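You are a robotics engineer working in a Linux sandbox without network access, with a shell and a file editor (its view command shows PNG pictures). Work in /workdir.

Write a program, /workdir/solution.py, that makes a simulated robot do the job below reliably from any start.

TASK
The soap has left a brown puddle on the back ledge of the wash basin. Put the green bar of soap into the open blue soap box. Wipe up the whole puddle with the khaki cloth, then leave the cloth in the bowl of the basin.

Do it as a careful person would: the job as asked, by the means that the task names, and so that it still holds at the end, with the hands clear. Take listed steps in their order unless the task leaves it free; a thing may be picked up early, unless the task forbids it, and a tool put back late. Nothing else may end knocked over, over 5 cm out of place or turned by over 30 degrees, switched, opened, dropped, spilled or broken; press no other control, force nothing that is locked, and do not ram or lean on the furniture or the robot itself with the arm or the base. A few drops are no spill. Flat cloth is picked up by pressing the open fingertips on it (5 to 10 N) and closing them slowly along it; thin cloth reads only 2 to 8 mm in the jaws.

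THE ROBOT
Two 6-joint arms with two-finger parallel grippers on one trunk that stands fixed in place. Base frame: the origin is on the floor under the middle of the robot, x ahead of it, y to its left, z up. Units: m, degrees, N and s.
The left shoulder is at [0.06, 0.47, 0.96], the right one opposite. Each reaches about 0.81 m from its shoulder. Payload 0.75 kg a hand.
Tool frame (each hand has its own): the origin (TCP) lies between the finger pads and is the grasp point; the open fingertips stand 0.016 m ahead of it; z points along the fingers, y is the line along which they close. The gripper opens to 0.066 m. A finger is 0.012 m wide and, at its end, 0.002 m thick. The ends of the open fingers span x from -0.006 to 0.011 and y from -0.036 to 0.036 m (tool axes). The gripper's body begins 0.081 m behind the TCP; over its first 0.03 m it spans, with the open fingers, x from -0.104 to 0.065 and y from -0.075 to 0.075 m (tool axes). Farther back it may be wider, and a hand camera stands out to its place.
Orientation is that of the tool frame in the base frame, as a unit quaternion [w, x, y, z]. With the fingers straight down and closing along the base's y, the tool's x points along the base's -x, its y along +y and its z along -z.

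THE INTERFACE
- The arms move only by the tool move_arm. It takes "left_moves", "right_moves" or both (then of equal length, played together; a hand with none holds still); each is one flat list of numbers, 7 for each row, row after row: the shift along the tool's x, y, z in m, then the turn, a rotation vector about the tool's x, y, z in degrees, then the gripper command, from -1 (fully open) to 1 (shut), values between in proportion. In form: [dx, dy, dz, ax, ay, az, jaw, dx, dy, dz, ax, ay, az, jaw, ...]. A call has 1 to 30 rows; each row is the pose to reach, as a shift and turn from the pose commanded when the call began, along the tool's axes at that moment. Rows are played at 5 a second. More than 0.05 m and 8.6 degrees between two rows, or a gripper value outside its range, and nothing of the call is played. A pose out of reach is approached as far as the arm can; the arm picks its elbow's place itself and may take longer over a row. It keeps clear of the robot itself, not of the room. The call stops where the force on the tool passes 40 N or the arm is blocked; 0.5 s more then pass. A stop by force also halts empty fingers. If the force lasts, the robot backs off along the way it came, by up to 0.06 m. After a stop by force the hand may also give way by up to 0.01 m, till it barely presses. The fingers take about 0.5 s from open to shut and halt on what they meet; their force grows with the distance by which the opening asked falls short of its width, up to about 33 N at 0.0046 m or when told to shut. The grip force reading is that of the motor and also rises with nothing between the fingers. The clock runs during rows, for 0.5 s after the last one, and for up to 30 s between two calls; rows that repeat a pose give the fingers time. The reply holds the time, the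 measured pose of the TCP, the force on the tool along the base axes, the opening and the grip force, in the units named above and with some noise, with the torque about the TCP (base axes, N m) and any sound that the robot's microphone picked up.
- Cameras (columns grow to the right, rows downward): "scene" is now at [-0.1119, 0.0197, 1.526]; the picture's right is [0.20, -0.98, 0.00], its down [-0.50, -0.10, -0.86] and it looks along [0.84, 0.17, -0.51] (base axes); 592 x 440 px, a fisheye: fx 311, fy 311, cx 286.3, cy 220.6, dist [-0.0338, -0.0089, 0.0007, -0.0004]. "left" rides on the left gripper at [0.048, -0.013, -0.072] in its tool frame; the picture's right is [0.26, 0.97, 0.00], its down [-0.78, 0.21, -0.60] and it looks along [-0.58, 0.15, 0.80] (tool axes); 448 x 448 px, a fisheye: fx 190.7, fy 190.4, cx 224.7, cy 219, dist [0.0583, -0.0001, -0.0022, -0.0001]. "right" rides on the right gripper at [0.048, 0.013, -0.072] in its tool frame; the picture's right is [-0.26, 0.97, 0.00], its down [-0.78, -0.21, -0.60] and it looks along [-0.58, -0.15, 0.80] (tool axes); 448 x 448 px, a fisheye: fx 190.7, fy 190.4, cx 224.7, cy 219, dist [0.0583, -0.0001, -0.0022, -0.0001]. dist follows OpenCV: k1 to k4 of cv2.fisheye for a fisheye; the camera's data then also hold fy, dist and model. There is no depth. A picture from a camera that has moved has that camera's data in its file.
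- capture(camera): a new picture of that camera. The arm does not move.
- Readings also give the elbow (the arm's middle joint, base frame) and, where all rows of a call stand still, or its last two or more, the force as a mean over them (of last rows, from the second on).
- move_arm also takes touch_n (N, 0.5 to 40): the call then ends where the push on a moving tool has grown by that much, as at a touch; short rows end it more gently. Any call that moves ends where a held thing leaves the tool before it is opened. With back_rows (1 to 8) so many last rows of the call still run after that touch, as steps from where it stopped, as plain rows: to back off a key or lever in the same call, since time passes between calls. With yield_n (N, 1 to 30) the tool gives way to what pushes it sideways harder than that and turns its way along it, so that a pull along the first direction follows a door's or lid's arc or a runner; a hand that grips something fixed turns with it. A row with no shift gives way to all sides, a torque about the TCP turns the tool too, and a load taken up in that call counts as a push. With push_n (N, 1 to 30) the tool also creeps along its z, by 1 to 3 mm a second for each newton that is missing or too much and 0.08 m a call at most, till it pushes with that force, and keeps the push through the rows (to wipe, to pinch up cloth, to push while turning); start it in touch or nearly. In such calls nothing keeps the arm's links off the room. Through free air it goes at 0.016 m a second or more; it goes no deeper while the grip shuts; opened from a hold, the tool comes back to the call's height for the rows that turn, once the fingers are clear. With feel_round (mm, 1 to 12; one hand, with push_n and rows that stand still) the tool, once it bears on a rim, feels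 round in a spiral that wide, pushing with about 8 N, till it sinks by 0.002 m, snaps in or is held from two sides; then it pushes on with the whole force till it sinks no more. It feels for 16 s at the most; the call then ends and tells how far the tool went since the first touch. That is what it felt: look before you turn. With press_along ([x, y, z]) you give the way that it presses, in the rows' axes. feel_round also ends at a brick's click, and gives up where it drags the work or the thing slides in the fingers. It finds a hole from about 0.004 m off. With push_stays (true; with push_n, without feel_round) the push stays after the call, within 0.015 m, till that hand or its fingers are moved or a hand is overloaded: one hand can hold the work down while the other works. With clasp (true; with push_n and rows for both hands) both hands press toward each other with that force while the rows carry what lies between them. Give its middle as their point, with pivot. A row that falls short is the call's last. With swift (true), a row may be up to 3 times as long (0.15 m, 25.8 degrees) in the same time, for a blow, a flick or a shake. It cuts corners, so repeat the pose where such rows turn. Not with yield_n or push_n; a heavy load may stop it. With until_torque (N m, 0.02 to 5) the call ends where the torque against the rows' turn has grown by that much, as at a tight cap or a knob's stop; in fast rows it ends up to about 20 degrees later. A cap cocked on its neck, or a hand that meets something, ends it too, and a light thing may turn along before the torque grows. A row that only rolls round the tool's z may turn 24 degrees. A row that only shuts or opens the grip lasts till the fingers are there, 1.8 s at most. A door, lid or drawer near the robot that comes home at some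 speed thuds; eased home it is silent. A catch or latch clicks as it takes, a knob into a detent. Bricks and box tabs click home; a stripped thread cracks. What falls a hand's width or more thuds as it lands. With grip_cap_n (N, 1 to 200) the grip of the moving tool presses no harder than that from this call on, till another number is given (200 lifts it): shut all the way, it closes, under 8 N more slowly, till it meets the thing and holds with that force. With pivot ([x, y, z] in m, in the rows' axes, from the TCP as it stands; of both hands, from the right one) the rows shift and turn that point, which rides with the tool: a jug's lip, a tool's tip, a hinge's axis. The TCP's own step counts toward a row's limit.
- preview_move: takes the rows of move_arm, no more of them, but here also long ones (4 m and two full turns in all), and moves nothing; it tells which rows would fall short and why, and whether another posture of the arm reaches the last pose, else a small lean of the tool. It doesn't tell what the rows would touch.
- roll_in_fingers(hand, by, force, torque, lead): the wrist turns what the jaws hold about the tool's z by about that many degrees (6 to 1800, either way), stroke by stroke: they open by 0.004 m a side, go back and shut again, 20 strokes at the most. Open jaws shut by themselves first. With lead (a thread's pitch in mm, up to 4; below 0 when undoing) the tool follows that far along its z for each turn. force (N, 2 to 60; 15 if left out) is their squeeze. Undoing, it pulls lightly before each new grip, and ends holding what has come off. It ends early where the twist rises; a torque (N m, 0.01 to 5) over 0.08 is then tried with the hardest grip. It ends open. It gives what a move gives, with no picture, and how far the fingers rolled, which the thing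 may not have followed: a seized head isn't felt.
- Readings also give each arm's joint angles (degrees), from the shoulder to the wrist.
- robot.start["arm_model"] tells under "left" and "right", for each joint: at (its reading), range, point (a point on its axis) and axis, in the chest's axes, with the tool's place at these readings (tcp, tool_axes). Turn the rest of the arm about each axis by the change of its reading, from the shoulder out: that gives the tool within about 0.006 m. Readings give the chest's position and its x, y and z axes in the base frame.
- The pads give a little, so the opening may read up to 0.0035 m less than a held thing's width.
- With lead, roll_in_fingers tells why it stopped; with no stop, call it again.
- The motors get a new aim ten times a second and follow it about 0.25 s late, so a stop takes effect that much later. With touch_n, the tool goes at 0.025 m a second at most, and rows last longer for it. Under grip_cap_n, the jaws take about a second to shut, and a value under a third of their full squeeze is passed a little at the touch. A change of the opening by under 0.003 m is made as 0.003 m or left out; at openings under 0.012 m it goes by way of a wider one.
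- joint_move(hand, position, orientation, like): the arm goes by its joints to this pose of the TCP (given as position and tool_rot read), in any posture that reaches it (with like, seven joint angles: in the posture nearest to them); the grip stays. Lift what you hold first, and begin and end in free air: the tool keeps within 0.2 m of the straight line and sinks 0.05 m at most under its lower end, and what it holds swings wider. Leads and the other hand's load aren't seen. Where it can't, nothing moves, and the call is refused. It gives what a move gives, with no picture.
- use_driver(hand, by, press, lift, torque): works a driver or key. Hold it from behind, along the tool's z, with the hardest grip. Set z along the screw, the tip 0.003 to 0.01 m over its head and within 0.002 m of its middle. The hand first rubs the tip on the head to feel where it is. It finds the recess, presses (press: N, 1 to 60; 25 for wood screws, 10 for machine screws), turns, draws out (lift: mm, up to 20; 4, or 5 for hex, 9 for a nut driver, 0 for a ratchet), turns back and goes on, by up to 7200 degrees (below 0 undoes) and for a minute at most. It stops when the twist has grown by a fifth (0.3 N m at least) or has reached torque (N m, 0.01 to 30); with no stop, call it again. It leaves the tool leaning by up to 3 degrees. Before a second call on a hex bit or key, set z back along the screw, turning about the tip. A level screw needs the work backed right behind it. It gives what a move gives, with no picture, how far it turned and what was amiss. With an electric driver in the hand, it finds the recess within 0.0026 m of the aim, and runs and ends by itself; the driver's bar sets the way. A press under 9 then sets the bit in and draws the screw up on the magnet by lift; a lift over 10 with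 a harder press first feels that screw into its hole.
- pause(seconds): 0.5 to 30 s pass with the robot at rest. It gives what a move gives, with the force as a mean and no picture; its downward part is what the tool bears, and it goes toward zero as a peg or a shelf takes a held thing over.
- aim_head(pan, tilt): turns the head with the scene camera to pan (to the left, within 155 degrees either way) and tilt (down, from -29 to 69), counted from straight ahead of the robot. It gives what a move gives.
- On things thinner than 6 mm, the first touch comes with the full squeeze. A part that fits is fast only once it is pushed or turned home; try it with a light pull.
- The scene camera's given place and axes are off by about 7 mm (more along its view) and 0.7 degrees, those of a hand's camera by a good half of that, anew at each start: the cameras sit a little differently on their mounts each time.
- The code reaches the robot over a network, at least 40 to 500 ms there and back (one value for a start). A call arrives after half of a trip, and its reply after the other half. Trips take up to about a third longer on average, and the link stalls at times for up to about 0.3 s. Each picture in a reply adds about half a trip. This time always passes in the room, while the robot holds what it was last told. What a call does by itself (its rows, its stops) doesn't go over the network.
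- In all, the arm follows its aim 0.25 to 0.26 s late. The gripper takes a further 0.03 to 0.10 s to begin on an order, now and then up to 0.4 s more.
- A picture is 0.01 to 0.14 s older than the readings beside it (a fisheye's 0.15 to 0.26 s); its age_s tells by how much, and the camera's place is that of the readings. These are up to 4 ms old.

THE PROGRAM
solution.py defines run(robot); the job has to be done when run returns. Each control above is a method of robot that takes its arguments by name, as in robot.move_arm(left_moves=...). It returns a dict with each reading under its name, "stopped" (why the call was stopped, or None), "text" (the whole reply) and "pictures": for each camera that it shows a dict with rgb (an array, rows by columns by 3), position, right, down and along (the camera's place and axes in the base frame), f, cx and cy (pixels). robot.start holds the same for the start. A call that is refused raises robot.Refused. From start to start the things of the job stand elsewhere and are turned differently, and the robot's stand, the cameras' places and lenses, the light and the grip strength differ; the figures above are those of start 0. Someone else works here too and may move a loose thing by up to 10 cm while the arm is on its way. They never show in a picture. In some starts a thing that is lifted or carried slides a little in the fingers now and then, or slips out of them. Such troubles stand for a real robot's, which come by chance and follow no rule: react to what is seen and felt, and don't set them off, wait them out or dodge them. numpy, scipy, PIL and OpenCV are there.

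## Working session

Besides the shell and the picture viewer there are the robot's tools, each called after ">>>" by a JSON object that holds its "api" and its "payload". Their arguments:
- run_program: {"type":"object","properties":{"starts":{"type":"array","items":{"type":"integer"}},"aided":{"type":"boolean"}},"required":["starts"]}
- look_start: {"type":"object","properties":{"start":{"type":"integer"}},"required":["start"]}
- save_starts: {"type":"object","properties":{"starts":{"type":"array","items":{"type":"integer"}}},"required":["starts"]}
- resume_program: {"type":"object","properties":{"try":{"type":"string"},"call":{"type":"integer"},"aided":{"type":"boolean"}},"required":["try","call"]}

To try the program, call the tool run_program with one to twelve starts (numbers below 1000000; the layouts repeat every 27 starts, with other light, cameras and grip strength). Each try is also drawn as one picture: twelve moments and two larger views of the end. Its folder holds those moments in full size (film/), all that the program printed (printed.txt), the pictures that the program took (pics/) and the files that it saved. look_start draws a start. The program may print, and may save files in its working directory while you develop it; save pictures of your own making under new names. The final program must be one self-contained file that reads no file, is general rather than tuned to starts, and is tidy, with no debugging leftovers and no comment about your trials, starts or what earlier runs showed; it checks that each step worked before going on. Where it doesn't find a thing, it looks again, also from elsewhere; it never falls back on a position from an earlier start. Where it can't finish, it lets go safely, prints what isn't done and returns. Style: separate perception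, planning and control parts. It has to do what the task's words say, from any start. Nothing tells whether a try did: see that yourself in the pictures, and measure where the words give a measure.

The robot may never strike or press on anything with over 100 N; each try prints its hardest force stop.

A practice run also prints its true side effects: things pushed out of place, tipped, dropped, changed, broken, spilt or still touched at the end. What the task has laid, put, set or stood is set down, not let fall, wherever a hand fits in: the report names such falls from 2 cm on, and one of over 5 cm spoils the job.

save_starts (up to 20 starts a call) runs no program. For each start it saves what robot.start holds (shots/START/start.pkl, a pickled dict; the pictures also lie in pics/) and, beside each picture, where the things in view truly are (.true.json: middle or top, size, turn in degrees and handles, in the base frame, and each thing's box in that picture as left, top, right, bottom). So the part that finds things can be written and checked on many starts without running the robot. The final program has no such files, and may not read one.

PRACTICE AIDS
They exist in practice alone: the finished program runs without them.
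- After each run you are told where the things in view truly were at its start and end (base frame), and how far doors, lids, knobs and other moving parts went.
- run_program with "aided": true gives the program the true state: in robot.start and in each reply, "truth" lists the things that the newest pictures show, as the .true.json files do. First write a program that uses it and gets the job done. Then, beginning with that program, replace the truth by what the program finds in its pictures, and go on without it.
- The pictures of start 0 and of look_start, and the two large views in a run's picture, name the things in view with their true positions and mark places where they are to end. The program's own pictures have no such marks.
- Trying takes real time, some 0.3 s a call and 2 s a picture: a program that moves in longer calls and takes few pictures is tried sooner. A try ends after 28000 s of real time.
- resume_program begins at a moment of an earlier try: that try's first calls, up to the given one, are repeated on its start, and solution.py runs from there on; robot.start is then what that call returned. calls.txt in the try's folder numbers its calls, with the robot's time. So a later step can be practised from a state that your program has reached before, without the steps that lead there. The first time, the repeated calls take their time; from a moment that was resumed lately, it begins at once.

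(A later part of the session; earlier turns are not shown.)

View /workdir/dev/a.png

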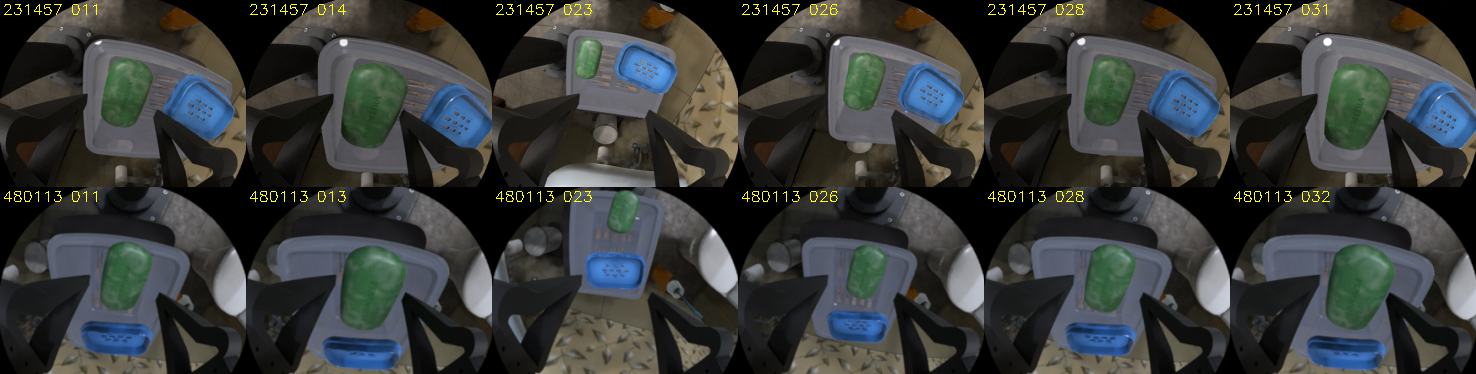

